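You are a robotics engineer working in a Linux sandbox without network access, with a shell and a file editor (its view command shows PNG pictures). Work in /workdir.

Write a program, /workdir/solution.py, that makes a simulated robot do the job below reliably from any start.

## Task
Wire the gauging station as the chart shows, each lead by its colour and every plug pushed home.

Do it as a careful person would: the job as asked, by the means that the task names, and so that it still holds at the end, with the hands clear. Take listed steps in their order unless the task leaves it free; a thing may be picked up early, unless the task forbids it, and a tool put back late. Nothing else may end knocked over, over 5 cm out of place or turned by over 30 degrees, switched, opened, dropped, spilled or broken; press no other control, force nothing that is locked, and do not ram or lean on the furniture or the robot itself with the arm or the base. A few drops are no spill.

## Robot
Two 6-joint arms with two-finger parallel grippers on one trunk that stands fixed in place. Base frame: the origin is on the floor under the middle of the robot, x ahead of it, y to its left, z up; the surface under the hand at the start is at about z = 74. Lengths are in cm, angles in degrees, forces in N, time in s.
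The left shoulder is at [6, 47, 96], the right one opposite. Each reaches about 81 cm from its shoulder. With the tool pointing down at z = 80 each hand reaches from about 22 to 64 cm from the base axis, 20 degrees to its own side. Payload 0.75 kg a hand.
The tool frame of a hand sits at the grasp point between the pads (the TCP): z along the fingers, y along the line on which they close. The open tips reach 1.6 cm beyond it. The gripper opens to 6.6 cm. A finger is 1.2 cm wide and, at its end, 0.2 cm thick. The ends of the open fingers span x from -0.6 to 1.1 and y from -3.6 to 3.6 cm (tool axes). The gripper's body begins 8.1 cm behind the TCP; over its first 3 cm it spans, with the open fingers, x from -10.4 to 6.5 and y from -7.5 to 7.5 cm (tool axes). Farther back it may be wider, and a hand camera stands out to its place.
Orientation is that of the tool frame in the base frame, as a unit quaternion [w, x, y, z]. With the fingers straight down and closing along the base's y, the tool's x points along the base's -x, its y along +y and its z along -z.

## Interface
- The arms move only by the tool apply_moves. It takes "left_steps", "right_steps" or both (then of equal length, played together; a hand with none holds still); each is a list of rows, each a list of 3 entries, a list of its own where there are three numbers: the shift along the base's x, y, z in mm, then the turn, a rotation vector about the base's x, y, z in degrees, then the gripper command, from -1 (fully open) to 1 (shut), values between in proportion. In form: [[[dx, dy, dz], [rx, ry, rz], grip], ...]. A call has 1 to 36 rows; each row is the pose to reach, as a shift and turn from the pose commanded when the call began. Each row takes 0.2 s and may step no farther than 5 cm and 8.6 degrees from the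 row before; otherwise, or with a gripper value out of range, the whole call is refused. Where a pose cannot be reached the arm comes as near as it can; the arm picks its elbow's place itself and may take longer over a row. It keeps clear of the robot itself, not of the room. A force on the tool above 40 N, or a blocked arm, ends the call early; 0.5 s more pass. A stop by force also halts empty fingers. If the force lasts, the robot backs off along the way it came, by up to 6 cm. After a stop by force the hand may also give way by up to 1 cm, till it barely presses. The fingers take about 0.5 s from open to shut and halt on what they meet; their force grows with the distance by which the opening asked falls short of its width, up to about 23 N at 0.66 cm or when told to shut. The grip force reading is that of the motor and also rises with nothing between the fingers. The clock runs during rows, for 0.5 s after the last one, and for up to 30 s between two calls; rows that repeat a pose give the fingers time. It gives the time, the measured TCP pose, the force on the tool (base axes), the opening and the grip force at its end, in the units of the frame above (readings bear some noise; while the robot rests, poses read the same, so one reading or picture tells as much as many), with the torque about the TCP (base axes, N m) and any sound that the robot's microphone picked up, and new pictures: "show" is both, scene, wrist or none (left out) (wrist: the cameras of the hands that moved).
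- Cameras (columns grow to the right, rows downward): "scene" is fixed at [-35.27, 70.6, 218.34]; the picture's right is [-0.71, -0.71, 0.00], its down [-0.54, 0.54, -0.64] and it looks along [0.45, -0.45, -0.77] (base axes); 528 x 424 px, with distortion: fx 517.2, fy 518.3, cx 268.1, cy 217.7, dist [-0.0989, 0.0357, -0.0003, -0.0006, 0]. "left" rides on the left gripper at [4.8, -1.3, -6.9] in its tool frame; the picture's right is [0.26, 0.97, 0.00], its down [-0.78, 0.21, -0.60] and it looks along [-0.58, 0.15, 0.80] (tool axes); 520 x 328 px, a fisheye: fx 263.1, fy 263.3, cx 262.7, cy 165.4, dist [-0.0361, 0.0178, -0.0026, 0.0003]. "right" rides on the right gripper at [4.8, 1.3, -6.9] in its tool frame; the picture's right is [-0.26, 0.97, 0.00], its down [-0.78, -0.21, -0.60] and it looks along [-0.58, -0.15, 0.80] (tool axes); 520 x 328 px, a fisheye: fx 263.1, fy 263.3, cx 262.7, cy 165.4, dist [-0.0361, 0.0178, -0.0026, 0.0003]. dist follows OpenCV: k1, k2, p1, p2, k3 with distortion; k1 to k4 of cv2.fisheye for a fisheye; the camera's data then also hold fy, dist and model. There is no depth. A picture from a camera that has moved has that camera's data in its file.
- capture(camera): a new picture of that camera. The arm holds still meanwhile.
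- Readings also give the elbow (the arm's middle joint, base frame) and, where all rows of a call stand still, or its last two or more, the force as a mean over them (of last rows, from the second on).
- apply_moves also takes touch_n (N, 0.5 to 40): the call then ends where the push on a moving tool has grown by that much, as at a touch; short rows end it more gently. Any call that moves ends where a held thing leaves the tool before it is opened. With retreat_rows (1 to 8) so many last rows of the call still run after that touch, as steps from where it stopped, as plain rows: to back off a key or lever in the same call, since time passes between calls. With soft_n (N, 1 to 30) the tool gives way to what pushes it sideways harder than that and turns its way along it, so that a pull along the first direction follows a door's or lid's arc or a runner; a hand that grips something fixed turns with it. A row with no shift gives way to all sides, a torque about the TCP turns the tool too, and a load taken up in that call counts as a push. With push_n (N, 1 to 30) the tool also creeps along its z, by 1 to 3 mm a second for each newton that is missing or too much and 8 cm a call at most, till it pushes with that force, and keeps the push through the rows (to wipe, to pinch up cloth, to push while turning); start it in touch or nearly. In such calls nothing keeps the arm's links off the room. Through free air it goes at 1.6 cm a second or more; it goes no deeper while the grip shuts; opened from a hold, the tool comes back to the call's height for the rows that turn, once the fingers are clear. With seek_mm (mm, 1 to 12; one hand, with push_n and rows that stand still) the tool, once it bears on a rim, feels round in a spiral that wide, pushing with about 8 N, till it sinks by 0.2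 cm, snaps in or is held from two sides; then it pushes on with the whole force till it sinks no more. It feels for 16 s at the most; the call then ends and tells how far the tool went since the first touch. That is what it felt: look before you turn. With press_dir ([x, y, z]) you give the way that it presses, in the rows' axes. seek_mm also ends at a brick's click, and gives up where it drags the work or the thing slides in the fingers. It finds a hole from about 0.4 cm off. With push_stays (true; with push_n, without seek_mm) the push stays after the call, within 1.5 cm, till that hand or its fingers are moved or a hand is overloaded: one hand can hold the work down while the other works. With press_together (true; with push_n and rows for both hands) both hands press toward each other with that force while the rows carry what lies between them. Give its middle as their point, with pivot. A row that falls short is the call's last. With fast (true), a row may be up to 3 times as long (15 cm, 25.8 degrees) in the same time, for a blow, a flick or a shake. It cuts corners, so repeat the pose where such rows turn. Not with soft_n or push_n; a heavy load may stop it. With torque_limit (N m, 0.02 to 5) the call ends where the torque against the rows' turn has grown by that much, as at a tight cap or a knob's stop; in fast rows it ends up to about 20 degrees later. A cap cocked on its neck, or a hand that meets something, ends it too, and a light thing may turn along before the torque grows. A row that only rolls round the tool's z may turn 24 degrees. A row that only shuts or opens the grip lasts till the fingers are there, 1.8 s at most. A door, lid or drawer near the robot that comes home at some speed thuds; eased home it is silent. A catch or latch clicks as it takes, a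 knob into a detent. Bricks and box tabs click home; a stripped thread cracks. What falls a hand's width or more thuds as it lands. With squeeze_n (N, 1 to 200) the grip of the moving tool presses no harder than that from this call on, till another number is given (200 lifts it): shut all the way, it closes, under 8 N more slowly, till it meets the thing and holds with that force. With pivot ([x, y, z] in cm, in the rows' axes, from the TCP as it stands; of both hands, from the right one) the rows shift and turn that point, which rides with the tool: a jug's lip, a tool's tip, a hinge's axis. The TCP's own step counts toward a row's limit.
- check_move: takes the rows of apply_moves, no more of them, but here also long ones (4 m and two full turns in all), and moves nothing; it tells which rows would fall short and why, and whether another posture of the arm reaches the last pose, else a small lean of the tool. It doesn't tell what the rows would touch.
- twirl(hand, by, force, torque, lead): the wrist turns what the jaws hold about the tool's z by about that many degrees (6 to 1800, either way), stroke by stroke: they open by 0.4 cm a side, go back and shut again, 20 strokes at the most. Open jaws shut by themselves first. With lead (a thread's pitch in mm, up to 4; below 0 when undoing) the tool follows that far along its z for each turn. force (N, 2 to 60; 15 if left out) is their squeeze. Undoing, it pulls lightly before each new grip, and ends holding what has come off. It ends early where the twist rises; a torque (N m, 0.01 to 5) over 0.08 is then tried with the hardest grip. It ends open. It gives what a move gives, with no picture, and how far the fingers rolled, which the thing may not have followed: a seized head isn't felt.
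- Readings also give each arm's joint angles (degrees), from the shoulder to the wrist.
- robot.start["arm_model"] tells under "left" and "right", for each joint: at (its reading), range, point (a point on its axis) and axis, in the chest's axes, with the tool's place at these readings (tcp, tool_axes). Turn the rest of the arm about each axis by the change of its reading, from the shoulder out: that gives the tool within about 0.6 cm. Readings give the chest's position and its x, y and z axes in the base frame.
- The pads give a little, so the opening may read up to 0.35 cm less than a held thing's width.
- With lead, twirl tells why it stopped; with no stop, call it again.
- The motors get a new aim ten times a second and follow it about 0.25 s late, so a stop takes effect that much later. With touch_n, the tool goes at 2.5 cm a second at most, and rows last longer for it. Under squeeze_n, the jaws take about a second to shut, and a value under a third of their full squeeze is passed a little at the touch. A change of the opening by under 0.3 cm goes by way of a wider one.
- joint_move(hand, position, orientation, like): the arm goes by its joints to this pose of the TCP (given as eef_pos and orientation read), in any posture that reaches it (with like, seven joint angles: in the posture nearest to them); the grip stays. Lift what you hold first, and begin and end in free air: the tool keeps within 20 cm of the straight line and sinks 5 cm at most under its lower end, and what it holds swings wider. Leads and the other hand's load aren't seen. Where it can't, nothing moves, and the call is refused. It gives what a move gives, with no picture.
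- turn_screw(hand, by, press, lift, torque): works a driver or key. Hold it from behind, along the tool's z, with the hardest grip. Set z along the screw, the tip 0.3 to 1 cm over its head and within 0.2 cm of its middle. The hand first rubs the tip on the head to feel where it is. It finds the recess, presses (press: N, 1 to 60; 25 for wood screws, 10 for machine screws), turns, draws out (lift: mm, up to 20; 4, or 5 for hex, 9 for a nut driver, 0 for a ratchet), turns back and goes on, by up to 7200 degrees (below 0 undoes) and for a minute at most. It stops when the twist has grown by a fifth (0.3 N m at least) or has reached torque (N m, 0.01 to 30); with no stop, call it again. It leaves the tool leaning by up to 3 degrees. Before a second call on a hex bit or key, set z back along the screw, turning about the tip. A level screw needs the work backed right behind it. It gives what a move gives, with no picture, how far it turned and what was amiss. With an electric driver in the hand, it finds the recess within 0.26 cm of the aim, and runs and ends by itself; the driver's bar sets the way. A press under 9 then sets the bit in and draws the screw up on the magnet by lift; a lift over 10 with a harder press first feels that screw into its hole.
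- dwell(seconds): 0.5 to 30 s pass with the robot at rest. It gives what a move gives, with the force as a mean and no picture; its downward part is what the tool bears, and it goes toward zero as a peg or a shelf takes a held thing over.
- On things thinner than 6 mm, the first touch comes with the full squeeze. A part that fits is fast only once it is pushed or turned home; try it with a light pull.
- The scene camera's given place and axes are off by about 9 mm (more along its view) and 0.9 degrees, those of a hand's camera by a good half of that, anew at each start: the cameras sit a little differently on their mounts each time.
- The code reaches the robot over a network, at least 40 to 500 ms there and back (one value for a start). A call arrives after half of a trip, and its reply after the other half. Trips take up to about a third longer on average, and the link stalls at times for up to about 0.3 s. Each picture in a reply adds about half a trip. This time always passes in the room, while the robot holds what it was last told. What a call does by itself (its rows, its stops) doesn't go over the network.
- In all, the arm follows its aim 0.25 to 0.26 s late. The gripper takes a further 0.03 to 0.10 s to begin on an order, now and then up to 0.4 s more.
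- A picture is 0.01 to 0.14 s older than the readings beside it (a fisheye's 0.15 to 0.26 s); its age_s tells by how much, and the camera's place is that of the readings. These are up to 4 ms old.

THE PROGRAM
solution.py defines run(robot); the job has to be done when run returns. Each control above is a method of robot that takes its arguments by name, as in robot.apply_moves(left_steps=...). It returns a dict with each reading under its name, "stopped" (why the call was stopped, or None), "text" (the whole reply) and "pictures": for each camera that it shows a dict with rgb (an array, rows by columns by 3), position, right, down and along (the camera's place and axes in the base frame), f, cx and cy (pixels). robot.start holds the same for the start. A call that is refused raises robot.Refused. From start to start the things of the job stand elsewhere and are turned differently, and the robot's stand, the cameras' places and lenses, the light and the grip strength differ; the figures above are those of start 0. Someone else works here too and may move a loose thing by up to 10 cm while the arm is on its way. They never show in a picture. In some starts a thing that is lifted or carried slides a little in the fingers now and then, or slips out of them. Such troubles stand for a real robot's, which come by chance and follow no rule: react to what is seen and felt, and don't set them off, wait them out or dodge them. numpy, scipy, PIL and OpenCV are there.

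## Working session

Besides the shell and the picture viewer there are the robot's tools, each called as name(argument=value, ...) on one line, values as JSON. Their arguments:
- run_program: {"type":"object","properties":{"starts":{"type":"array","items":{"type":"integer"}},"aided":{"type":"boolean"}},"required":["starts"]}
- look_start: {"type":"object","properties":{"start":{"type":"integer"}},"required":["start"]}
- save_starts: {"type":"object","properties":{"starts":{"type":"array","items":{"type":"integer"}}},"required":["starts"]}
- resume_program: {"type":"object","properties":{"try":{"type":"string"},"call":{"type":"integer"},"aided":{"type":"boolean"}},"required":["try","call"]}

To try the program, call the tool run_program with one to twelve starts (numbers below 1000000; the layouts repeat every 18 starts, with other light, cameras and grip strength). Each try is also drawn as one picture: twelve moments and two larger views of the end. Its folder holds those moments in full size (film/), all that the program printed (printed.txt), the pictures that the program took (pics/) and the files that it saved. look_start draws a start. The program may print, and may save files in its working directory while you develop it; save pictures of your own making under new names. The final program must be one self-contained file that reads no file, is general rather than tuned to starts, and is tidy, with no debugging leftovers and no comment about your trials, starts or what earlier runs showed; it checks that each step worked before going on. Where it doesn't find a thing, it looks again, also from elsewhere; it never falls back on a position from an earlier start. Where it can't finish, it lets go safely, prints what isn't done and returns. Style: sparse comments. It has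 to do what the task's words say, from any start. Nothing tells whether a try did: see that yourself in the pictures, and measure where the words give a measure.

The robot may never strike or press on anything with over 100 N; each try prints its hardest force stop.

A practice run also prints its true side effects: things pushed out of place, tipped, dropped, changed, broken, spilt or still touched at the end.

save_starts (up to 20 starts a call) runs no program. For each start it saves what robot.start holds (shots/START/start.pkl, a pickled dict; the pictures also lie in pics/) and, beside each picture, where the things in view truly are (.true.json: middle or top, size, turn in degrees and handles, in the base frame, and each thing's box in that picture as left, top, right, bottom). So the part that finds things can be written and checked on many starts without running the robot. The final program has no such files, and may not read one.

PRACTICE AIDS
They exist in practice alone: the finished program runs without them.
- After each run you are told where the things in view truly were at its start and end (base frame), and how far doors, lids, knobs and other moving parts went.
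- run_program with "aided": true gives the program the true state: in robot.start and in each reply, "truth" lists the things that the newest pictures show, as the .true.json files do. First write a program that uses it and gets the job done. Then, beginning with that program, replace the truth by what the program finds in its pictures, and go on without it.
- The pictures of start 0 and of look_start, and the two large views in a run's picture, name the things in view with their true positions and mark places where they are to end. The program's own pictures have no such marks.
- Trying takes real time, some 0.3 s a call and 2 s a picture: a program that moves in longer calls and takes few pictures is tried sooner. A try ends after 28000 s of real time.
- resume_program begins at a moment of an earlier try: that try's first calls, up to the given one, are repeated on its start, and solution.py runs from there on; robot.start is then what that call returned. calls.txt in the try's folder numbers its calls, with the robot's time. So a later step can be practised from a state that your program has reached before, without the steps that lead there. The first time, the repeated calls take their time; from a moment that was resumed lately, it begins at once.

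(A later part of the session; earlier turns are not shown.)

```bash
cd /workdir && cat src/f_arm.py src/g_station.py
```

```text
# Arms. Joints: shoulder turn and lift, elbow, forearm roll, wrist bend, tool roll.

UPPER_ARM, FOREARM, WRIST, ELBOW_KINK = 30.594, 30.0, 20.0, np.radians(11.31)
JOINT_RANGE = np.radians([(-175, 175), (-104, 70), (2, 178), (-175, 175), (-105, 126), (-175, 175)])
STICTION = np.radians([0.1, 0.6, 0.4, 0.2, 0.2, 0.3])
STIFFNESS = np.array([6500, 21500, 35000, 2300, 9000, 1000])  # N cm per radian
FULL_OPENING = 6.6
TRUNK_FRONT, TRUNK_TOP = 17.5, 92
HAND_CORNERS = np.r_[grid((-3, 3), (-7.6, 7.6), (-7.2, -10.2)), grid((6.8,), (-3.4, 3.4), (-6.3, -11)),
                     grid((-11.2,), (-2.6, 2.6), (-9.3, -13.5)), [(0, 0, 1.6)]]


def shoulder(hand):
    return np.array([6.0, 47.0 * SIDE[hand], 96.0])


def linkage(hand, q):
    """The tool's place and frame, and each joint's axis and a point on it."""
    swung = about_z(q[0])
    elbow = shoulder(hand) + UPPER_ARM * (swung @ about_y(q[1] + ELBOW_KINK))[:, 2]
    forearm = swung @ about_y(q[1] + q[2])
    wrist = elbow + FOREARM * forearm[:, 2]
    rolled = forearm @ about_z(q[3])
    frame = rolled @ about_y(q[4]) @ about_z(q[5])
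    axes = np.array([Z, swung[:, 1], swung[:, 1], forearm[:, 2], rolled[:, 1], frame[:, 2]])
    points = np.array([shoulder(hand), shoulder(hand), elbow, wrist, wrist, wrist])
    return wrist + WRIST * frame[:, 2], frame, axes, points


def joints_for(hand, pos, frame):
    """The elbow-up posture for a pose; the elbow is straight where the pose is out of reach."""
    wrist = pos - WRIST * frame[:, 2] - shoulder(hand)
    span = min(np.linalg.norm(wrist), UPPER_ARM + FOREARM - 1e-3)
    swing = np.arctan2(wrist[1], wrist[0])
    lift = (np.arctan2(np.hypot(wrist[0], wrist[1]), wrist[2])
            - np.arccos((UPPER_ARM ** 2 + span ** 2 - FOREARM ** 2) / (2 * UPPER_ARM * span)))
    bend = np.arccos((span ** 2 - UPPER_ARM ** 2 - FOREARM ** 2) / (2 * UPPER_ARM * FOREARM))
    rest = (about_z(swing) @ about_y(lift + bend)).T @ frame
    return np.array([swing, lift - ELBOW_KINK, bend + ELBOW_KINK, np.arctan2(rest[1, 2], rest[0, 2]),
                     np.arccos(np.clip(rest[2, 2], -1, 1)), np.arctan2(rest[2, 1], -rest[2, 0])])


def straight_leg(hand, q, pos, frame, stride):
    """Postures along a straight line to a pose; the tool rolls the way that its range allows."""
    start, first = linkage(hand, q)[:2]
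    normal = np.cross(first[:, 2], frame[:, 2])
    tilt = unit(normal) * np.arctan2(np.linalg.norm(normal), first[:, 2] @ frame[:, 2])
    short = turn_of((turn(tilt) @ first).T @ frame)[2]
    legs = []
    for roll in (short, short - np.copysign(2 * np.pi, short)):
        swing = np.degrees(np.hypot(roll, np.linalg.norm(tilt)))
        shares = np.linspace(0, 1, int(max(np.linalg.norm(pos - start) / stride, swing / 6)) + 2)
        legs.append(np.array([joints_for(hand, start + s * (pos - start), turn(s * tilt) @ first @ about_z(s * roll))
                              for s in shares]))
    return min(legs, key=lambda leg: np.abs(np.diff(leg[:, 5])).max() > 1.5 * np.pi)


def joint_leg(hand, q, goal, stride):
    """Postures along a straight line in the joints."""
    for count in itertools.count(2):
        leg = np.linspace(q, goal, count)
        poses = [linkage(hand, posture)[:2] for posture in leg]
        if all(near(a, b, stride, 6) for a, b in zip(poses, poses[1:])) and np.abs(leg[1] - q).max() < 0.2:
            return leg


class Arm:
    """An arm's state, with what has been learnt of its joints' offsets and its camera's mount."""

    def __init__(self, hand, readings):
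        self.hand, self.grip = hand, -1.0
        self.offsets, self.lag = np.zeros(6), np.zeros(6)
        self.read(readings)
        view = View(readings['pictures'][hand])
        pos, frame = linkage(hand, self.joints)[:2]
        self.given_mount = self.measured_mount = self.mount = ((view.pos - pos) @ frame, frame.T @ view.frame)
        self.mount_fits = []

    def read(self, readings):
        sign = -SIDE[self.hand]
        q = np.radians(readings[self.hand + '_joint angles'])[[0, 1, 3, 4, 5, 6]] * [sign, 1, 1, sign, 1, sign]
        pos, frame, axes, points = linkage(self.hand, q)
        told = Rotation.from_quat(np.roll(readings[self.hand + '_orientation'], -1)).as_matrix()
        jac = np.r_[np.cross(axes, pos - points).T, 8 * axes.T]
        miss = np.r_[readings[self.hand + '_eef_pos'] - pos, 8 * turn_of(told @ frame.T)]
        self.joints = q + np.linalg.solve(jac.T @ jac + 50 * np.eye(6), jac.T @ miss)
        self.width = readings[self.hand + '_width']

    @property
    def pose(self):
        return linkage(self.hand, self.joints + self.offsets)[:2]

    def open_to(self, width):
        self.grip = float(1 - 2 * width / FULL_OPENING)

    def place(self, view):
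        pos, frame = linkage(self.hand, view.joints + self.offsets)[:2]
        view.pos, view.frame = pos + frame @ self.mount[0], frame @ self.mount[1]

    def view(self, picture):
        view = View(picture)
        view.hand, view.joints, view.marks = self.hand, self.joints, {}
        if len(self.mount_fits) < 5 and self.width > 6:
            self.measure_mount(view)
        view.free = view.round * (1 - finger_mask(view.placed(*self.mount), self.width))
        self.place(view)
        return view

    def measure_mount(self, view):
        pos, frame, score = fit_mount(view.placed(*self.given_mount), self.width)
        if score > 0.75:
            self.mount_fits.append(np.r_[pos, turn_of(frame @ self.given_mount[1].T)])
            fit = np.median(self.mount_fits, axis=0)
            self.measured_mount = self.mount = (fit[:3], turn(fit[3:]) @ self.given_mount[1])

    def strain(self, pos, frame):
        """0 for an easy posture, rising to 1 at the limits of the arm."""
        q = joints_for(self.hand, pos, frame) - self.offsets
        room = np.degrees(np.minimum(q - JOINT_RANGE[:, 0], JOINT_RANGE[:, 1] - q)).min()
        pos, frame = linkage(self.hand, q)[:2]
        corners = pos + HAND_CORNERS @ frame.T
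        gap = np.maximum(corners[:, 0] - TRUNK_FRONT, corners[:, 2] - TRUNK_TOP).min()
        return max((25 - room) / 21, (50 - np.degrees(q[2] - ELBOW_KINK)) / 34, (35 - np.degrees(q[4])) / 25, 1 - gap / 2, 0)

    def eased(self, pos, frame):
        """The pose itself or, where the wrist would be too straight, one that points farther down."""
        poses = [(pos, frame @ about_y(angle)) for angle in np.radians(range(0, 26, 5))]
        return min(poses, key=lambda pose: max(self.strain(*pose), 0.6))

    def route(self, stops, stride):
        """Joint readings through these poses, straight unless the wrist would flip on the way."""
        route = [self.joints + self.offsets]
        for pos, frame in stops:
            leg = straight_leg(self.hand, route[-1], pos, frame, stride)
            if leg[:, 4].min() < np.radians(15) or np.abs(np.diff(leg, axis=0)).max() > np.radians(25):
                leg = joint_leg(self.hand, route[-1], leg[-1], stride)
            route += list(leg[1:])
        return [q - self.offsets for q in route[1:]] or [self.joints]

    def levers(self):
        """How the fingertips move with each joint."""
        pos, frame, axes, pivots = linkage(self.hand, self.joints + self.offsets)
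        return np.cross(axes, pos + frame[:, 2] - pivots)

    def slide(self, way):
        """How the fingertips slide along a wall for each cm that they are sent into it."""
        give = self.levers().T @ (self.levers() @ way / STIFFNESS)
        return way - give / (give @ way)

    def rows(self, route, forces=()):
        """Rows for a route. Each joint's aim is led by its stiction, and by what it yields to the row's force."""
        pos0, frame0 = linkage(self.hand, self.joints + self.lag)[:2]
        rows, lead, before = [], self.lag, self.joints
        for q, force in itertools.zip_longest(route, forces, fillvalue=np.zeros(3)):
            lead = np.clip(lead + 4 * (q - before), -STICTION, STICTION)
            self.aim, self.lead, before = q + lead + self.levers() @ force / STIFFNESS, lead, q
            pos, frame = linkage(self.hand, self.aim)[:2]
            rows.append([(10 * (pos - pos0)).tolist(), np.degrees(turn_of(frame @ frame0.T)).tolist(), self.grip])
        return rows

    def arrive(self, readings, completed, touching):
        before = self.joints
        self.read(readings)
        self.lag = (self.aim - self.joints) * completed
        if completed and not touching:
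            slid = ramp(np.abs(self.joints - before), np.radians(0.5), np.radians(2))
            self.lag = (1 - slid) * np.clip(self.lag, -STICTION, STICTION) + slid * self.lead


class Body:
    """The robot's two arms, moved in true coordinates, and its ear for the sockets' latches."""

    def __init__(self, robot):
        self.robot = robot
        self.arms = {hand: Arm(hand, robot.start) for hand in HANDS}
        self.latched = 0

    def listen(self, reply):
        heard = ' '.join(re.findall(r'^heard: (.*)', reply['text'], re.MULTILINE))
        self.latched += heard.count('snap') - heard.count('pop')
        return reply

    def call(self, rows, touching=False):
        reply = self.listen(self.robot.apply_moves(**{hand + '_steps': steps for hand, steps in rows.items()}))
        completed = not reply['stopped'] and 'out of reach' not in reply['text']
        for hand in rows:
            self.arms[hand].arrive(reply, completed, touching)
        return completed

    def move(self, stops, stride=2.7, rest=1):
        """Takes each hand through its list of poses; False if something stopped it."""
        routes = {hand: self.arms[hand].route(poses, stride) for hand, poses in stops.items()}
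        count = max(map(len, routes.values())) + rest
        return all(self.call({hand: self.arms[hand].rows([route[min(k, len(route) - 1)] for k in part])
                              for hand, route in routes.items()})
                   for part in np.array_split(range(count), -(-count // 27)))

    def push(self, hand, stops, force):
        """Takes a hand through its poses against something, leans on that with a force and eases off."""
        arm = self.arms[hand]
        route = arm.route(stops, 0.3)
        steps = int(np.linalg.norm(force) / 4) + 1
        shares = np.r_[np.zeros(len(route) - 1), np.linspace(0, 1, steps + 1)[1:], np.ones(4), np.linspace(1, 0, steps + 1)[1:]]
        route += route[-1:] * (len(shares) - len(route))
        return self.call({hand: arm.rows(route, np.outer(shares, force))}, touching=True)

    def set_opening(self, hand, width):
        self.arms[hand].open_to(width)
        return self.move({hand: []}, rest=3)

    def look(self, hand):
        return self.arms[hand].view(self.listen(self.robot.capture(camera=hand))['pictures'][hand])
# Lettering

@functools.lru_cache(None)
def letters(text):
    sheet = Image.new('L', (50 * len(text) + 40, 100))
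    ImageDraw.Draw(sheet).text((10, 10), text, 255, ImageFont.load_default(60), stroke_width=2)
    ink = np.array(sheet.crop(sheet.getbbox()), np.float32) / 255
    return cv2.resize(ink, None, fx=0.6 if len(text) > 1 else 0.52, fy=0.5, interpolation=cv2.INTER_AREA)


def lettering(across, up, text, middle, height, widest):
    """The ink of a line of text, sampled as face_points samples a face."""
    ink = letters(text)
    scale = max(ink.shape[0] / height, ink.shape[1] / widest)
    pixels = np.stack(np.meshgrid((across - middle[0]) * scale, (middle[1] - up[::-1]) * scale), -1)
    return pick(ink, pixels + (np.array(ink.shape[::-1]) - 1) / 2)


def detail(image, fine, coarse):
    return cv2.GaussianBlur(image, (0, 0), fine) - cv2.GaussianBlur(image, (0, 0), coarse)


def correlation(image, seen, pattern, least_seen):
    """Normalised correlation of a pattern with the seen part of an image, at each shift."""
    seen, pattern = seen.astype(np.float32), pattern.astype(np.float32)
    image, ones = (image - image.mean()) * seen, np.ones_like(pattern)
    count, i, ii, p, pp, ip = (cv2.matchTemplate(a, b, cv2.TM_CCORR) for a, b in (
        (seen, ones), (image, ones), (image ** 2, ones), (seen, pattern), (seen, pattern ** 2), (image, pattern)))
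    count = np.maximum(count, 1)
    spread = np.sqrt(np.maximum((ii - i * i / count) * (pp - p * p / count), 0)) + 0.02 * count
    return (ip - i * p / count) / spread * (count >= least_seen * pattern.size)


# The station. A box's frame sits on its face at the height of the sockets, with x into the box.

SOCKET_HEIGHT = BENCH + 4.0
FIXTURE, AMPLIFIER, HAND_KEY, PRINTER = BOXES = ('PROBE FIXTURE', 'GAUGE AMPLIFIER', 'HAND KEY', 'SLIP PRINTER')
SOCKETS = {(FIXTURE, 'A'): 6.0, (FIXTURE, 'B'): 0.0, (FIXTURE, 'C'): -6.0,
           (AMPLIFIER, '1'): 10.72, (AMPLIFIER, '2'): 5.36, (AMPLIFIER, '3'): 0.0,
           (AMPLIFIER, 'KEY'): -5.36, (AMPLIFIER, 'PRINT'): -10.72, (HAND_KEY, 'KEY'): 0.0, (PRINTER, 'DATA'): 0.0}
SOLIDS = {FIXTURE: [((0, -10, -4), (11, 10, 3)), ((2.5, -7.5, 3), (11, 7.5, 9)), ((1, -12.6, -4), (10, 12.6, -3.2))],
          AMPLIFIER: [((0, -13.8, -4), (10, 13.8, 7)), ((1, -16.4, -4), (9, 16.4, -3.2)),
                      ((11, -35, -4), (40, 35, 33))],
          HAND_KEY: [((0, -3, -4), (6, 3, 4)), ((1, -5.6, -4), (5, 5.6, -3.2))],
          PRINTER: [((0, -5, -4), (13, 5, 4.5)), ((2, -4, 4.5), (13, 4, 9)), ((1, -7.6, -4), (12, 7.6, -3.2))]}


class Station:
    def __init__(self, boxes):
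        self.boxes, self.seated = boxes, {}

    def box(self, name):
        x, y, yaw = self.boxes[name]
        return np.array([x, y, SOCKET_HEIGHT]), about_z(yaw)

    def socket(self, socket):
        pos, frame = self.box(socket[0])
        return pos + SOCKETS[socket] * frame[:, 1], frame

    def in_front(self, distance, y, z, yaw, pitch):
        """A tool's pose so far in front of the row of boxes."""
        pos, frame = self.box(AMPLIFIER)
        x = pos[0] - (distance + (y - pos[1]) * frame[1, 0]) / frame[0, 0]
        return np.array([x, y, z]), tool_frame(heading(frame[:, 0]) + yaw, pitch)

    def distance(self, points):
        """How far in front of the row."""
        pos, frame = self.box(AMPLIFIER)
        return (pos - points) @ frame[:, 0]

    def along(self, points):
        """How far along the row, to the left."""
        pos, frame = self.box(AMPLIFIER)
        return (points - pos) @ frame[:, 1]

    def clearance(self, points):
        """How far the points are from the nearest box or seated plug; below 0 inside."""
        least = np.full(points.shape[:-1], np.inf)
        for name, solids in SOLIDS.items():
            pos, frame = self.box(name)
            local = (points - pos) @ frame
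            for low, high in solids:
                least = np.minimum(least, box_distance(local, low, high))
        for pos, frame in map(self.socket, self.seated):
            least = np.minimum(least, box_distance((points - pos) @ frame, (-4.2, -0.8, -0.8), (0, 0.8, 0.8)))
        return least

    def on_bench(self, points):
        pos, frame = self.box(AMPLIFIER)
        local = (points - pos) @ frame
        free = (np.abs(local[..., 0] + 17) < 22) & (np.abs(local[..., 1] + 3) < 55)
        close = free & (local[..., 0] > -1)
        free[close] = self.clearance(points[close] + 0.5 * Z) > 0.4
        return free


def label_scores(view, pos, frame):
    """How well the print over a ring reads as each socket's label."""
    across, up = np.arange(-2.8, 2.81, 0.1), np.arange(0.8, 3.11, 0.1)
    scores = np.full(len(SOCKETS), -1.0)
    for tilt in (-0.1, 0, 0.1):
        points = face_points(pos, frame @ turn(tilt * X), across, up)
        tile, seen = detail(view.sample(view.grey, points), 0.6, 2.5), view.sample(view.free, points) > 0.99
        for k, (box, text) in enumerate(SOCKETS):
            ink = detail(lettering(across, up, text, (0, 1.95), 1.35, 4.05), 1.1, 2.5)[3:-3, 4:-4]
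            scores[k] = max(scores[k], correlation(tile, seen, -ink if box == AMPLIFIER else ink, 0.9).max())
    return scores


def name_sockets(view):
    """Marks the sockets whose labels can be read in a view; gives their rough places."""
    best = {}
    for pos, _ in find_rings(view):
        scores = label_scores(view, pos, np.eye(3))
        second, first = np.sort(scores)[-2:]
        socket = list(SOCKETS)[scores.argmax()]
        if first > max(second + 0.06, min(0.6, 0.32 + 0.5 * second), 0.47, best.get(socket, (0,))[0]):
            best[socket] = (first, pos)
    view.marks.update({socket: view.project(pos) for socket, (_, pos) in best.items()})
    return {socket: pos for socket, (_, pos) in best.items()}


def spot_socket(view, pos, frame, doubt):
    """Finds a socket's ring near where it should be; gives its place and how much of it fits."""
    sight = unit(pos - view.pos)
    steps = np.arange(-doubt, doubt + 0.01, 0.1)
    places = pos + grid((0,), steps, steps) @ frame.T
    likeness = ring_likeness(view, places, frame)
    if likeness.max() < 0.25 or sight @ frame[:, 0] < 0.3:
        return pos, 0.0
    return fit_ring(view, places[likeness.argmax()], frame, (doubt, 1, 1), (2, 1.5, 1.5))


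def adjust(arms, station, plugs, views, doubts):
    """Fits joint offsets, camera mounts, boxes and plugs' places to the views' marks.

    doubts: the pixel misses that still count as good, round by round.
    """
    ends = np.cumsum([0] + [12] * len(arms) + [3] * (len(station.boxes) + len(plugs)))
    slots = dict(zip([*arms, *station.boxes, *plugs], map(slice, ends[:-1], ends[1:])))
    for doubt in doubts:
        terms = [view_terms(arms[view.hand], station, view, slots, ends[-1], doubt) for view in views if view.marks]
        terms += prior_terms(arms, station, plugs, slots, np.eye(ends[-1]))
        jac, miss = (np.concatenate([term[k] for term in terms]) for k in range(2))
        step = np.linalg.solve(jac.T @ jac + 1e-3 * np.eye(ends[-1]), jac.T @ miss)
        for hand, arm in arms.items():
            own = step[slots[hand]]
            arm.offsets = arm.offsets + own[:6]
            arm.mount = (arm.mount[0] + own[6:9], turn(own[9:]) @ arm.mount[1])
        for name in station.boxes:
            station.boxes[name] = station.boxes[name] + step[slots[name]]
        for plug in plugs:
            plug.pos = plug.pos + step[slots[plug]]
        for view in views:
            arms[view.hand].place(view)


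def view_terms(arm, station, view, slots, size, doubt):
    _, frame, axes, pivots = linkage(arm.hand, view.joints + arm.offsets)
    points = np.array([station.socket(mark)[0] if mark in SOCKETS else mark.pos for mark in view.marks])
    pixels = view.project(points)
    slopes = (view.project(points[:, None] + 1e-3 * np.eye(3)) - pixels[:, None]).transpose(0, 2, 1) / 1e-3
    motion = np.zeros((len(points), size, 3))
    for row, mark, point in zip(motion, view.marks, points):
        row[slots[arm.hand]] = -np.r_[np.cross(axes, point - pivots), frame.T, np.cross(frame.T, point - view.pos)]
        if mark in SOCKETS:
            row[slots[mark[0]]] = X, Y, np.cross(Z, point - station.box(mark[0])[0])
        else:
            row[slots[mark]] = np.eye(3)
    jac = (slopes @ motion.transpose(0, 2, 1)).reshape(-1, size)
    miss = np.array(list(view.marks.values())) - pixels
    spread = np.array([0.3 if mark in SOCKETS else 0.6 for mark in view.marks])
    spread *= max(1, doubt / 2) * (1 + (np.linalg.norm(miss, axis=1) / doubt) ** 2)
    play = jac[:, slots[arm.hand]][:, :6] * np.radians(0.12)
    whiten = np.linalg.inv(np.linalg.cholesky(np.diag(np.repeat(spread, 2) ** 2) + play @ play.T))
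    return whiten @ jac, whiten @ miss.ravel()


def prior_terms(arms, station, plugs, slots, eye):
    terms = []
    for hand, arm in arms.items():
        pos, frame = arm.measured_mount
        away = np.r_[arm.offsets, arm.mount[0] - pos, turn_of(arm.mount[1] @ frame.T)]
        spread = np.r_[np.radians([1.2, 1.2, 1.2, 3, 3, 3]), [0.05] * 3, [0.004] * 3]
        terms.append((eye[slots[hand]] / spread[:, None], -away / spread))
    for plug in plugs:
        terms.append((eye[slots[plug]][2:] / 0.12, [(LYING - plug.pos[2]) / 0.12]))
    first = next(iter(station.boxes))
    for name in list(station.boxes)[1:]:
        (pos0, frame), pos = station.box(first), station.box(name)[0]
        rows0, rows = eye[slots[first]], eye[slots[name]]
        out_of_row = frame[:2, 0] @ (rows - rows0)[:2] + (pos - pos0) @ frame[:, 1] * rows0[2]
        terms.append((np.array([out_of_row / 0.5, (rows - rows0)[2] / 0.01]),
                      [(pos0 - pos) @ frame[:, 0] / 0.5, (station.boxes[first] - station.boxes[name])[2] / 0.01]))
    return terms
```

```bash
cd /workdir && cat src/i_survey.py src/j_plan.py
```

```text
# The survey: boxes, chart, and the arms' own errors

class Unfinished(Exception):
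    pass


def look_from(body, left, right):
    for arm in body.arms.values():
        arm.open_to(FULL_OPENING)
    body.move({hand: [body.arms[hand].eased(*pose)] for hand, pose in zip(HANDS, (left, right))}, rest=2)
    return [body.look(hand) for hand in HANDS]


def find_station(body):
    """Finds the four boxes by their sockets' labels; gives the station and the views taken."""
    views, guesses = [], {name: [] for name in BOXES}
    stands = [(35, 24, -10), (35, 2, -34), (37, 13, -47), (36, 36, -22), (30, 20, -16), (31, 0, -41)]
    for count, (x, *ys) in enumerate(stands):
        for view in look_from(body, *[(np.array([x, y, 89.0]), tool_frame(0, 45)) for y in ys]):
            views.append(view)
            for socket, pos in name_sockets(view).items():
                guesses[socket[0]].append(pos - SOCKETS[socket] * Y)
        if count and all(guesses.values()) and all(sum(len(v.marks) for v in views if v.hand == h) > 4 for h in HANDS):
            station = Station({name: np.append(np.median(guesses[name], axis=0)[:2], 0) for name in BOXES})
            adjust(body.arms, station, [], views, (60, 30, 15, 8, 4, 2, 2))
            return station, views
    raise Unfinished('the boxes were not found')


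def mark_sockets(view, station, doubt):
    for socket in SOCKETS:
        view.marks.pop(socket, None)
        pos, frame = station.socket(socket)
        if np.linalg.norm(pos - view.pos) < 42 and view.sample(view.free, pos[None])[0] > 0.99:
            found, score = spot_socket(view, pos, frame, doubt)
            if score > 0.85:
                view.marks[socket] = view.project(found)


def mark_plugs(views, station):
    """Marks the plugs that show in two or more views."""
    sightings = {}
    for view in views:
        for plug in find_plugs(view, COLOURS, station.on_bench, 1.0):
            if plug.score > 0.75:
                same = [p for p in sightings if p.colour == plug.colour and np.linalg.norm(p.pos - plug.pos) < 3]
                sightings.setdefault(same[0] if same else plug, []).append((view, view.project(plug.pos)))
    plugs = [plug for plug, seen in sightings.items() if len(seen) > 1]
    for plug in plugs:
        for view, pixel in sightings[plug]:
            view.marks[plug] = pixel
    return plugs


def calibrate(body, station, views):
    """Adds views from both sides and fits the arms and the station to all of them."""
    for yaw, *ys in ((55, 11, -36), (-55, 26, -14)):
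        for view in look_from(body, *[station.in_front(16, y, 88, yaw, 25) for y in ys]):
            name_sockets(view)
            views.append(view)
    adjust(body.arms, station, [], views, (30, 15, 8, 4, 2))
    for view in views:
        mark_sockets(view, station, 1.0)
    adjust(body.arms, station, [], views, (8, 4, 2))
    plugs = mark_plugs(views, station)
    adjust(body.arms, station, plugs, views, (15, 8, 4, 2, 2))


def read_wiring(body, station, views):
    readings = []

    def read(view):
        pos, frame, match = find_chart(view, station)
        if match > 0.5:
            readings.append(read_chart(view, pos, frame))

    for view in views:
        read(view)
    for distance, left, right, pitch in ((20, 8, -22, 54), (16, 20, -10, 58), (26, 2, -32, 52), (16, 12, -26, 44)):
        poses = [station.in_front(distance, y, 106, -0.9 * (y - station.box(AMPLIFIER)[0][1]), pitch)
                 for y in (left, right)]
        for view in look_from(body, *poses):
            read(view)
        wiring = wiring_of(readings)
        if wiring:
            return wiring
    raise Unfinished('the chart could not be read')


# Choosing a grip. Slack is 0 while planning and 1 once a plan is under way.

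PAD = np.array([0.3, 0.0, 1.2])
HOME = -1.0
CARRY_HEIGHT, TRAVEL_HEIGHT = BENCH + 7.3, BENCH + 16.5
OPENING = 2.7


@functools.lru_cache(None)
def hand_points(width):
    """Points over the gripper and the wrist, in the tool's frame."""
    blade = np.concatenate([np.linspace(BLADE[a], BLADE[b], 7) for a, b in ((1, 6), (0, 7), (0, 3), (5, 6), (6, 7))])
    rail = grid(np.linspace(-3, 3, 5), np.linspace(-7.6, 7.6, 13), (-7.2, -8.7, -10.2))
    bracket = grid(np.linspace(-11.2, -4, 6), np.linspace(-2.6, 2.6, 4), (-9.3, -13.5))
    camera = grid((4.5, 6.8), np.linspace(-3.4, 3.4, 5), (-6.3, -8.5, -11))
    wrist = np.concatenate([circle(z, 4.5, 12)[:, ::-1] for z in (-12, -15, -18, -21, -24)])
    return np.concatenate([*both_fingers(np.r_[blade, KNUCKLE, FINGER_BASE], width), rail, bracket, camera, wrist])


def room_at(station, pos, frame, width):
    points = pos + hand_points(width) @ frame.T
    return station.clearance(points[station.distance(points) < 7]).min(initial=2.5)


def pose_cost(arm, station, poses, width, slack):
    """How awkward these tool poses are; infinite where one is out of reach or too near a box."""
    strain = max(arm.strain(*pose) for pose in poses)
    room = min(room_at(station, *pose, width) for pose in poses) if strain < 1 + 0.12 * slack else 0
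    return 2 * strain ** 2 + 2 * max(1.3 - room, 0) ** 2 if room > 0.45 - 0.3 * slack else np.inf


class Grip:
    """A way to take a plug: the tool is turned from it by skew, leans back by pitch and sideways by roll."""

    def __init__(self, hand, pitch, roll, skew=0, shift=-0.3):
        self.hand, self.pitch, self.roll, self.skew, self.shift = hand, pitch, roll, skew, shift
        self.askew = abs((skew + 90) % 180 - 90)
        self.opening, self.tip_height = OPENING + self.askew / 40, 0.35

    def pose(self, plug, raised=0.0):
        yaw = heading(plug.axis) + self.skew
        frame = tool_frame(yaw, self.pitch, self.roll)
        up = -tool_frame(yaw, 0, self.roll)[:, 2]
        lowest = ((grid((-0.2, 0.78), (-0.9, 0.9), (1.6,)) - PAD) @ frame[2]).min()
        rise = (self.tip_height - BODY_HALF[2] - lowest) / up[2]
        return plug.pos + self.shift * plug.axis + (rise + raised) * up - frame @ PAD, frame

    def hover(self, plug):
        pos, frame = self.pose(plug, 2.0)
        return pos - 2.6 * frame[:, 2], frame

    def held(self, plug):
        """The plug as it should lie in the shut fingers, in the tool's frame."""
        pos, frame = self.pose(plug)
        lying = tool_frame(180 * (self.skew > 90), self.pitch).T
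        return Plug(plug.colour, (plug.pos - pos) @ frame * [1, 0, 1], lying)

    def cost(self, arm, station, plug, slack=0):
        poses = [self.pose(plug), self.pose(plug, 2.0), self.hover(plug)]
        return (0.6 * (self.roll / 20) ** 2 + (self.askew / 25) ** 2 + self.shift ** 2
                + pose_cost(arm, station, poses, self.opening, slack))


def holding(held, pos, frame):
    """The tool's pose that puts a held plug at this pose."""
    tool = frame @ held.frame.T
    return pos - tool @ held.pos, tool


def facing(held, socket_pose, roll, gap, aside=(0, 0)):
    """The tool's pose that leaves this gap between a held plug's pin and a socket."""
    pos, frame = socket_pose
    return holding(held, pos + frame @ np.r_[-PIN_TIP - gap, aside], frame @ turn(np.radians(roll) * X))


def best_insertion(arm, station, held, socket, slack=0):
    """The cost and the roll about the pin of the easiest way into a socket."""
    def cost(roll):
        poses = [facing(held, station.socket(socket), roll, gap) for gap in (HOME, 4)]
        if arm.strain(*facing(held, station.socket(socket), roll, HOME - 0.8)) > 1 + 0.12 * slack:
            return np.inf
        return 0.5 * (roll / 20) ** 2 + pose_cost(arm, station, poses, OPENING, slack)

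    return min((cost(roll), roll) for roll in range(-24, 25, 6))


def short_turn(arm, first, second):
    """Whether the wrist can go from one pose to another by the smaller turn."""
    poses = [(first[0] + s * (second[0] - first[0]), turn(s * turn_of(second[1] @ first[1].T)) @ first[1])
             for s in np.linspace(0, 1, 5)]
    return np.abs(np.diff([joints_for(arm.hand, *pose)[5] for pose in poses])).max() < np.pi


def cheapest(options):
    cost, choice = min(options, key=lambda option: option[0], default=(np.inf, None))
    return (cost, choice) if np.isfinite(cost) else (np.inf, None)


def direct_grip(arms, station, plug, socket):
    """The cost and the grip of the easiest way to bring a plug straight into a socket."""
    options = []
    for (hand, arm), pitch in itertools.product(arms.items(), (20, 24, 28, 32)):
        grips = [Grip(hand, pitch, roll) for roll in range(-28, 29, 7)]
        cost, grip = cheapest((grip.cost(arm, station, plug), grip) for grip in grips)
        if grip:
            held = grip.held(plug)
            more, roll = best_insertion(arm, station, held, socket)
            if short_turn(arm, grip.pose(plug), facing(held, station.socket(socket), roll, 4)):
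                options.append((cost + more + 0.5 * ((pitch - 27) / 8) ** 2, grip))
    return cheapest(options)


def any_grip(arms, station, plug):
    """The easiest grip that lifts a plug at all."""
    for shift in (-0.3, -0.9):
        grips = [Grip(hand, pitch, roll, skew + behind, shift) for hand in arms for pitch in (12, 26, 40)
                 for roll in range(-28, 29, 14) for skew in range(-40, 41, 20) for behind in (0, 180)]
        grip = cheapest((grip.cost(arms[grip.hand], station, plug), grip) for grip in grips)[1]
        if grip:
            return grip
    return None


def resting_pose(arms, station, arm, held, socket):
    """The tool's pose that lays a held plug down where it is easy to take again."""
    plug, goal = held.carried(*arm.pose), station.socket(socket)[0]
    ties = [seat.target[0] for seat in station.seated.values() if seat.held.colour == held.colour]
    spots = []
    for distance, aside, swing in grid((9, 13, 17, 21), (0, 4, 8), (0, -30, 30, -60, 60, -90, 90)):
        y = plug.pos[1] + np.copysign(aside, goal[1] - plug.pos[1])
        spot = Plug(plug.colour, station.in_front(distance, y, LYING + 0.15, 0, 0)[0],
                    about_z(np.radians(heading(plug.axis) + swing)))
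        pose = holding(held, spot.pos, spot.frame)
        stretch = sum(np.linalg.norm(spot.pos - tie) > max(np.linalg.norm(plug.pos - tie), np.linalg.norm(goal - tie) + 5)
                      for tie in ties)
        effort = ((swing / 50) ** 2 + (np.linalg.norm((spot.pos - plug.pos)[:2]) / 8) ** 2 + 3 * (spot.pos[0] < 31)
                  + 20 * stretch + 5 * (not short_turn(arm, arm.pose, pose)))
        spots.append((effort + pose_cost(arm, station, [pose], OPENING, 0), spot, pose))
    options = []
    for effort, spot, pose in sorted(spots, key=lambda entry: entry[0]):
        if effort >= cheapest(options)[0]:
            break
        options.append((effort + min(direct_grip(arms, station, spot, socket)[0], 8), pose))
    return cheapest(options)[1]


def cover(station, sockets, plug):
    """How much a lead that hangs between two sockets is likely to be in the way of a loose plug."""
    (first, frame), (second, _) = map(station.socket, sockets)
    middle, half = (first + second) / 2, np.linalg.norm(first - second) / 2
    angles = np.linspace(0, np.pi, 30)
    place = ((plug.pos - middle) @ frame)[:2]
    distance = np.linalg.norm(np.c_[-3 - 11 * np.sin(angles), half * np.cos(angles)] - place, axis=1).min()
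    return 1 - ramp(distance, 2, 5) + 0.4 * (np.linalg.norm(place / [14, half]) < 1)
```

```bash
cd /workdir && cat src/k_hand.py
```

```text
# Handling one plug

HELD_WIDTH = (1.2, 1.62)
LOOK_GAP = 3.8
AIMS = np.array([(0, 0), (0.15, 0.15), (-0.15, -0.15), (0.15, -0.15), (-0.15, 0.15)])


class Seat:
    """How a held plug goes into a socket, as one arm has measured it."""

    def __init__(self, hand, held, target, roll):
        self.hand, self.held, self.target, self.roll = hand, held, target, roll
        self.way = target[1][:, 0]

    def pose(self, gap, aside=(0, 0)):
        return facing(self.held, self.target, self.roll, gap, aside)


class Hand:
    def __init__(self, name, body, station):
        self.name, self.body, self.station, self.arm = name, body, station, body.arms[name]
        self.held = None

    def move(self, poses, stride=2.0):
        return self.body.move({self.name: poses}, stride)

    def overhead(self, pos, frame):
        return np.append(pos[:2], max(pos[2], TRAVEL_HEIGHT)), frame

    def travel(self, pose, opening):
        """Takes the empty hand over the boxes to a pose, and the other one out of its way."""
        other = HANDS[self.name == 'left']
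        parked = np.array([30, 50 * SIDE[other], 100]), tool_frame(-30 * SIDE[other], 10)
        self.arm.open_to(opening)
        stops = [self.overhead(*self.arm.pose), self.overhead(*pose), pose]
        return self.body.move({self.name: stops, other: [self.overhead(*self.body.arms[other].pose), parked]})

    def let_go(self):
        """Opens the fingers and draws them out and up."""
        if self.arm.grip > 0.4:
            self.body.set_opening(self.name, max(self.arm.width + 1.0, OPENING))
        self.held = None
        pos, frame = self.arm.pose
        back = pos - 2.6 * frame[:, 2], frame
        self.move([back, self.overhead(*back)])

    def holds(self):
        return self.held is not None and self.arm.width > 1.0

    def within_reach(self, grip, plug, shifts):
        """The plug's place, moved along its axis by the first of these shifts that the hand can follow."""
        spots = [plug.shifted(shift) for shift in shifts]
        return next((spot for spot in spots if np.isfinite(grip.cost(self.arm, self.station, spot, 1))), plug)

    def land(self, plug, grip, crossed):
        """Lowers the fingers round a plug; clear of a lead that crosses it, which they then shove aside."""
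        shifts = []
        if crossed is not None:
            behind, ahead = min(crossed[0] - 0.9, 0), max(crossed[1] + 2.3, 0)
            shifts = sorted((s for s in (max(behind, -4.2), ahead) if s < 4), key=lambda s: max(-s, 1.3 * s))
        spot = self.within_reach(grip, plug, shifts)
        down = self.move([grip.pose(spot, 2.0)], 1.2) and self.move([grip.pose(spot)], 0.6)
        if down and spot is not plug:
            down = self.move([grip.pose(plug)], 0.6)
        return down and self.arm.pose[0][2] - grip.pose(plug)[0][2] < 0.6

    def take(self, plug, grip):
        """Shuts the fingers on a plug, higher up if they catch a lead too, and draws it out from under the leads."""
        self.body.set_opening(self.name, 0)
        if HELD_WIDTH[1] < self.arm.width < 2.5:
            self.body.set_opening(self.name, self.arm.width + 0.5)
            grip.tip_height += 0.35
            self.move([grip.pose(plug, 0.8), grip.pose(plug)], 0.6)
            self.body.set_opening(self.name, 0)
        if HELD_WIDTH[0] < self.arm.width < HELD_WIDTH[1] + 0.15:
            self.held = grip.held(plug)
            spot = self.within_reach(grip, plug, (-4, -2))
            self.move([grip.pose(plug, 0.4), grip.pose(spot, 0.6), grip.pose(spot, 2.6)], 1.0)
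        return self.holds()

    def raised(self, pose):
        """A pose that keeps the held plug over the other leads and away from the boxes."""
        plug = self.held.carried(*pose)
        back = max(8 - self.station.distance(plug.pos), 0) * self.station.box(AMPLIFIER)[1][:, 0]
        return pose[0] - back + (CARRY_HEIGHT - plug.pos[2]) * Z, pose[1]

    def carry(self, pose):
        return self.move([self.raised(self.arm.pose), self.raised(pose), pose]) and self.holds()

    def put_down(self):
        pos, frame = self.arm.pose
        self.move([(pos + (LYING + 0.15 - self.held.carried(pos, frame).pos[2]) * Z, frame)], 0.6)

    def lay_aside(self, socket):
        pose = resting_pose(self.body.arms, self.station, self.arm, self.held, socket)
        if pose:
            self.carry((pose[0] + 1.2 * Z, pose[1]))
        if self.holds():
            self.put_down()

    def look_pose(self, seat):
        """From here the camera sees the socket between the fingers."""
        return seat.pose(LOOK_GAP, (0.75 * self.arm.mount[0][1], 0))

    def planned_seat(self, socket):
        """How the plug can go into the socket as it is held, or None."""
        cost, roll = best_insertion(self.arm, self.station, self.held, socket, 1)
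        seat = Seat(self.name, self.held, self.station.socket(socket), roll)
        firm = (PAD - self.held.pos) @ self.held.frame[:, 2] < 0.75 and self.held.axis[0] < 0
        return seat if firm and np.isfinite(cost) and short_turn(self.arm, self.arm.pose, seat.pose(LOOK_GAP)) else None

    def measure_held(self, view):
        view = view.placed(*self.arm.mount)
        view.free = view.round * (1 - finger_mask(view, self.arm.width, (np.sign(self.arm.mount[0][1]),)))
        plug = refit_plug(view, self.held, np.arange(-1.2, 1.3, 0.15), np.arange(-0.6, 0.5, 0.15),
                          (0.4, 0.03, 0.25, 0.02, 0.15, 0.04))
        if plug.score > 0.5:
            self.held = plug
        return plug.score > 0.5

    def line_up(self, socket):
        """Measures the held plug and the socket's ring in one picture."""
        for last in (False, False, True):
            view = self.body.look(self.name)
            seat = self.measure_held(view) and self.planned_seat(socket)
            if not seat:
                return None
            found, score = spot_socket(view, *seat.target, 0.7)
            if score > 0.55:
                # The ring's size and the survey tell the range about equally well.
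                sight = found - view.pos
                seat.target = found + 0.5 * sight * ((seat.target[0] - found) @ seat.way) / (sight @ seat.way), seat.target[1]
            if last or score > 0.55 and near(self.arm.pose, self.look_pose(seat), 2.0, 8):
                return seat
            if not (self.move([self.look_pose(seat)], 1.0) and self.holds()):
                return None

    def pin(self, seat):
        """Where the tip of the held plug's pin is, in the socket's frame."""
        plug = self.held.carried(*self.arm.pose)
        return (plug.pos + PIN_TIP * plug.axis - seat.target[0]) @ seat.target[1]

    def enter(self, seat, aim):
        """Sets the pin into the hole; False if it slides off over the socket's face."""
        aside = aim - 0.15 * (self.arm.slide(seat.way) @ seat.target[1])[1:]
        if not all(self.move([seat.pose(gap, aside)], 0.6) and self.holds() for gap in (2.6, 1.7, 1.1, 0.6, 0.25)):
            return False
        self.body.push(self.name, [seat.pose(0.1, aside), seat.pose(-0.45, aside)], 1.5 * seat.way)
        return np.linalg.norm(self.pin(seat)[1:]) < 0.5

    def push(self, seat, farthest, force):
        pos, frame = self.arm.pose
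        advance = np.clip(-HOME - self.pin(seat)[0], 0, farthest)
        self.body.push(self.name, [(pos + advance * seat.way, frame)], force * seat.way)

    def push_home(self, seat):
        """Pushes harder step by step; True once the latch has snapped."""
        latched = self.body.latched
        for farthest, force in ((0.45, 6), (1, 12), (1, 18)):
            self.push(seat, farthest, force)
            snapped = self.body.latched > latched
            if not self.holds() or (force > 6 if snapped else self.pin(seat)[0] < 0.35):
                break
        return snapped

    def draw_out(self, seat):
        pos, frame = self.arm.pose
        self.move([(pos - 2.5 * seat.way, frame), self.look_pose(seat)], 0.6)

    def insert(self, socket):
        """Brings the held plug into a socket; gives its seat if the plug stays there."""
        seat = self.planned_seat(socket)
        if not (seat and self.carry(self.look_pose(seat))):
            return None
        for aim in AIMS:
            seat = self.line_up(socket)
            if not seat:
                return None
            if self.enter(seat, aim) and (self.push_home(seat) or not self.holds()):
                return seat
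            self.draw_out(seat)
            if not self.holds():
                return None
        return None

    def press_again(self, seat):
        """Takes a plug where it sits and pushes it; False if it is gone or does not go home."""
        held = Plug(seat.held.colour, PAD + 0.5 * seat.held.axis, seat.held.frame)
        pos, frame = facing(held, seat.target, seat.roll, HOME)
        if (self.travel((pos - 3.5 * frame[:, 2], frame), OPENING)
                and all(self.move([(pos - back * frame[:, 2], frame)], 0.8) for back in (1.4, 0))):
            self.body.set_opening(self.name, 0)
            self.held = held
            if not self.holds():
                return False
            self.push(seat, 0, 12)
        if self.holds() and self.body.latched < len(self.station.seated):
            self.measure_held(self.body.look(self.name))
            return self.pin(seat)[0] > -HOME - 0.35
        return True
```

```bash
cd /workdir && cat src/l_job.py src/m_run.py dev/hook3.py build.py
```

```text
# The job. A stand is the hands' distance from the boxes, spread, height, outward yaw and pitch.

STANDS = ((28, 18, 100, -30, 20), (20, 32, 100, -90, 0), (21, 21, 108, 0, 3),
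          (12, 12, 95, 0, 0), (12, 30, 95, 20, 0), (22, 10, 95, 60, 0), (22, 28, 95, -60, 0))
MOST_STEPS, MOST_TRIES = 45, 9


class Job:
    def __init__(self, body, station, wiring):
        self.body, self.station, self.seated = body, station, station.seated
        self.hands = {name: Hand(name, body, station) for name in HANDS}
        self.wiring = {colour: sorted(pair, key=lambda s: -station.socket(s)[0][1]) for colour, pair in wiring.items()}
        self.tries = dict.fromkeys(SOCKETS, 0)
        self.phantoms = []

    def open_sockets(self, colour):
        return [socket for socket in self.wiring[colour] if socket not in self.seated]

    def loose_plugs(self, view, colours):
        taken = [view.project(seat.held.carried(*seat.pose(HOME)).pos) for seat in self.seated.values()]
        return [plug for plug in find_plugs(view, colours, self.station.on_bench)
                if all(np.linalg.norm(view.project(plug.pos) - pixel) > 12 for pixel in taken)]

    def overview(self, stand):
        distance, spread, z, yaw, pitch = stand
        middle = self.station.box(AMPLIFIER)[0][1] + 2
        poses = [self.station.in_front(distance, middle + SIDE[hand] * spread, z, SIDE[hand] * yaw, pitch) for hand in HANDS]
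        views = look_from(self.body, *[(np.append(max(pos[0], 22), pos[1:]), frame) for pos, frame in poses])
        colours = [colour for colour in COLOURS if self.open_sockets(colour)]
        plugs = [plug for view in views for plug in self.loose_plugs(view, colours)]
        for plug in plugs:
            plug.merit -= 0.4 * sum(np.linalg.norm(plug.pos - pos) < 2 for pos in self.phantoms)
        return plugs

    def ends(self, plugs, colour, least):
        """The loose ends of a lead, each with its socket: left end to left socket."""
        sockets, ends = self.open_sockets(colour), []
        for plug in sorted(plugs, key=lambda p: -p.merit):
            if plug.colour == colour and plug.merit > least and all(np.linalg.norm(plug.pos - p.pos) > 2 for p in ends):
                ends.append(plug)
        ends = sorted(ends[:len(sockets)], key=lambda p: -p.pos[1])
        if len(ends) == 1:
            sockets.sort(key=lambda s: abs(self.station.socket(s)[0][1] - ends[0].pos[1]))
        pairs = list(zip(ends, sockets))
        # The end that pulls the lead along, rather than pushing it, goes first.
        return sorted(pairs, key=lambda pair: (self.tries[pair[1]], -max(
            np.linalg.norm(self.station.socket(pair[1])[0] - p.pos) * (p is not pair[0]) for p in ends)))

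    def order(self, leads):
        """A half-done lead first; then so that finished leads cover few loose plugs, the nearer ones first."""
        distance = {c: min(self.station.distance(plug.pos) for plug, _ in pairs) for c, pairs in leads.items()}
        harm = {(a, b): sum(cover(self.station, self.wiring[a], plug) for plug, _ in leads[b])
                + 0.25 * (distance[a] > distance[b]) for a, b in itertools.permutations(leads, 2)}
        best = min(itertools.permutations(leads), key=lambda order: sum(map(harm.get, itertools.combinations(order, 2))))
        return sorted(best, key=lambda c: (min(self.tries[s] for _, s in leads[c]) // 3, len(self.open_sockets(c))))

    def grip_for(self, pairs):
        pairs = [(plug, socket) for plug, socket in pairs if self.tries[socket] < MOST_TRIES]
        for direct, (plug, socket) in itertools.product((True, False), pairs):
            grip = (direct_grip(self.body.arms, self.station, plug, socket)[1] if direct
                    else any_grip(self.body.arms, self.station, plug))
            if grip:
                return plug, socket, grip
        return None

    def next_step(self):
        """Looks the bench over, from more places while something is missing; gives a plug, its socket and a grip."""
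        plugs = []
        for count, stand in enumerate(STANDS):
            plugs += self.overview(stand)
            leads = {colour: self.ends(plugs, colour, 1.9 if count < 2 else 1.6) for colour in COLOURS}
            whole = {c for c, pairs in leads.items() if pairs and len(pairs) == len(self.open_sockets(c))}
            halves = {c for c in COLOURS if len(self.open_sockets(c)) == 1}
            if count == 0 and not (halves or set(filter(self.open_sockets, COLOURS))) <= whole:
                continue
            for colour in self.order({c: pairs for c, pairs in leads.items() if pairs}):
                step = (colour in whole or count > 1) and self.grip_for(leads[colour])
                if step:
                    return step
        raise Unfinished('no loose plug is left that can be taken')

    def closer_look(self, view, plug):
        seen = [p for p in self.loose_plugs(view, [plug.colour])
                if np.linalg.norm(p.pos - plug.pos) < (12 if p.merit > 2.1 else 2.5)]
        if not seen:
            self.phantoms.append(plug.pos)
            return None
        plug = min(seen, key=lambda p: np.linalg.norm(p.pos - plug.pos))
        sight = plug.pos - view.pos
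        plug.pos = plug.pos + sight / sight[2] * 0.5 * max(LYING - plug.pos[2], -0.15)
        return plug

    def fetch(self, plug, socket, grip):
        """Picks a plug up, following it if it has moved; gives the hand that went for it."""
        for _ in range(4):
            hand = self.hands[grip.hand]
            hand.travel(grip.hover(plug), grip.opening)
            view = self.body.look(hand.name)
            plug = self.closer_look(view, plug)
            if not plug:
                break
            if not np.isfinite(grip.cost(hand.arm, self.station, plug, 1)):
                step = self.grip_for([(plug, socket)])
                if not step:
                    break
                grip = step[2]
            if grip.hand == hand.name and near(hand.arm.pose, grip.hover(plug), 2.0, 15):
                if hand.land(plug, grip, crossing(view, plug)):
                    hand.take(plug, grip)
                break
        return hand

    def step(self, plug, socket, grip):
        """Takes one plug to its socket or, if the grip does not allow that, to a better place on the bench."""
        tries = self.tries[socket]
        grip.shift += (0, -0.3, 0.3)[tries % 3]
        grip.opening -= 0.3 * (tries % 2)
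        hand = self.fetch(plug, socket, grip)
        self.tries[socket] += 1
        if hand.holds() and hand.arm.width > 1.56 and tries < 3:
            hand.put_down()
        elif hand.holds():
            seat = hand.insert(socket)
            if seat:
                self.seated[socket] = seat
            elif hand.holds():
                hand.lay_aside(socket)
        hand.let_go()

    def inspect(self):
        """Presses the seated plugs again: all at the end, else until one that was heard to let go is found."""
        for socket, seat in reversed(list(self.seated.items())):
            if self.body.latched >= len(self.seated) < len(SOCKETS):
                break
            hand = self.hands[seat.hand]
            if not hand.press_again(seat):
                del self.seated[socket]
                if hand.holds():
                    hand.draw_out(seat)
                    hand.lay_aside(socket)
            hand.let_go()
        self.body.latched = len(self.seated)

    def finish(self):
        for _ in range(MOST_STEPS):
            self.step(*self.next_step())
            self.inspect()
            if len(self.seated) == len(SOCKETS):
                return
        raise Unfinished('too many tries')

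    def clear_hands(self):
        for hand in self.hands.values():
            if hand.holds():
                hand.put_down()
            if hand.arm.pose[0][2] < TRAVEL_HEIGHT - 2 or hand.held:
                hand.let_go()
        look = [self.station.in_front(22, 25 * SIDE[name] - 5, 102, 0, 5) for name in HANDS]
        self.body.move({name: [self.body.arms[name].eased(*pose)] for name, pose in zip(HANDS, look)})
def survey(body, start):
    first = [body.arms[hand].view(start['pictures'][hand]) for hand in HANDS]
    station, views = find_station(body)
    calibrate(body, station, views + first)
    return station, read_wiring(body, station, views[:4])


def run(robot):
    body = Body(robot)
    try:
        job = Job(body, *survey(body, robot.start))
    except (Unfinished, robot.Refused) as trouble:
        print(f'Not done, no lead is plugged in: {trouble}')
        return
    try:
        job.finish()
    except (Unfinished, robot.Refused) as trouble:
        left = ', '.join(f'{colour} to {" ".join(socket)}' for colour in COLOURS for socket in job.open_sockets(colour))
        print(f'Not done ({trouble}): {left or "the last check"}')
    job.clear_hands()
import pickle, time, traceback
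np.set_printoptions(precision=2, suppress=True, linewidth=200)
LOG = []; EV = []
class Spy:
    def __init__(s, robot): s.r, s.start, s.Refused = robot, robot.start, robot.Refused; s.n = 0; s.last = robot.start; Spy.me = s
    def __getattr__(s, name):
        def call(**kw):
            r = getattr(s.r, name)(**kw); s.n += 1
            r2 = dict(r); r = dict(r); r.pop('truth', None)
            LOG.append((name, kw, r2)); s.last = r2
            if r.get('stopped'): note('STOP', r['stopped'][:110])
            if 'out of reach' in r['text']: note('REACH')
            for h in re.findall(r'^heard: (.*)', r['text'], re.MULTILINE): note('heard', h)
            return r
        return call
def note(*a): EV.append(f'{Spy.me.n:3d} ' + ' '.join(f'{x:.2f}' if isinstance(x, (float, np.floating)) else str(x) for x in a))
def wrap(cls, name, after=None, before=None):
    f = getattr(cls, name)
    def g(self, *a, **k):
        if before: before(self, *a, **k)
        r = f(self, *a, **k)
        if after: after(self, r, *a, **k)
        return r
    setattr(cls, name, g)
def true_near(colour, est):
    T = [t for t in Spy.me.last.get('truth', []) if t['name'] == colour + ' plug']
    t = min(T, key=lambda t: np.linalg.norm(t['centre'] - est), default=None)
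    return t and (t['centre'], t['tilt'])
def instrument():
    wrap(Job, '__init__', lambda j, r, b, st, w: pickle.dump((st.boxes, {h: (a.offsets, a.mount) for h, a in b.arms.items()}), open('cal.pkl', 'wb')))
    wrap(Job, 'step', before=lambda j, p, s, g: note('STEP', p.colour, s[1], p.pos, round(heading(p.axis)), f'm{p.merit:.1f}', g.hand, g.pitch, g.roll, g.skew, 'try', j.tries[s]))
    wrap(Job, 'overview', lambda j, r, st: note(' overview', STANDS.index(st), ' '.join(f'{p.colour[0]}{p.merit:.1f}' for p in r)))
    wrap(Job, 'closer_look', lambda j, r, v, p: note(' hover', *((r.pos - p.pos, round(heading(r.axis) - heading(p.axis)), r.score, r.merit) if r else ('NOT SEEN',))))
    wrap(Hand, 'land', lambda h, r, p, g, c: note(' land', 'ok' if r else 'FAILED', h.arm.pose[0] - g.pose(p)[0], 'cross', c))
    wrap(Hand, 'take', lambda h, r, p, g: note(' take', 'ok' if r else 'FAILED', 'w', h.arm.width, 'tip', g.tip_height))
    def mh(h, v): h.was = h.held
    wrap(Hand, 'measure_held', lambda h, r, v: note(' held', 'ok' if r else 'FAILED', (h.held.pos - h.was.pos) @ h.was.frame, np.degrees(turn_of(h.was.frame.T @ h.held.frame)).round(), h.held.score), mh)
    wrap(Hand, 'line_up', lambda h, r, s: note(' ring', *((r.target[0] - h.station.socket(s)[0], 'roll', r.roll) if r else ('NO SEAT',))))
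    def pushing(b, hand, stops, force):
        if len(stops) == 2: note(' front', Hand.now.pin(Hand.seat))
    def entering(h, s, a): Hand.now, Hand.seat = h, s
    wrap(Body, 'push', before=pushing)
    wrap(Hand, 'enter', lambda h, r, s, a: note(' enter', 'ok' if r else 'FAILED', h.pin(s), a), entering)
    wrap(Hand, 'push', lambda h, r, s, far, f: note(' push', f, h.pin(s), true_near(h.held.colour, s.target[0])))
    wrap(Hand, 'push_home', lambda h, r, s: note(' pushed', 'ok' if r else 'FAILED', h.pin(s), true_near(h.held.colour, s.target[0])))
    wrap(Hand, 'lay_aside', before=lambda h, s: note(' ASIDE'))
    wrap(Hand, 'put_down', lambda h, r: note(' DOWN', h.arm.pose[0]))
    wrap(Hand, 'press_again', lambda h, r, s: note(' again', s.held.colour, r, h.arm.width, h.body.latched, true_near(s.held.colour, s.target[0])), lambda h, s: note('PRESS'))
real_run = run
def run(robot):
    robot = Spy(robot); instrument(); t0 = time.process_time()
    try: real_run(robot)
    except Exception: print(traceback.format_exc()[-500:]); note(traceback.format_exc())
    note('END', 't', Spy.me.last.get('t'), 'cpu', time.process_time() - t0)
    open('events.txt', 'w').write('\n'.join(EV) + '\n')
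    pickle.dump((robot.start, LOG), open('log.pkl', 'wb'))
import sys, glob
parts=[open(f).read().rstrip('\n')+'\n' for f in sorted(glob.glob('/workdir/src/*.py'))]+[open(f).read() for f in sys.argv[1:]]
open('/workdir/solution.py','w').write('\n\n'.join(parts))
compile(open('/workdir/solution.py').read(),'solution.py','exec')
```

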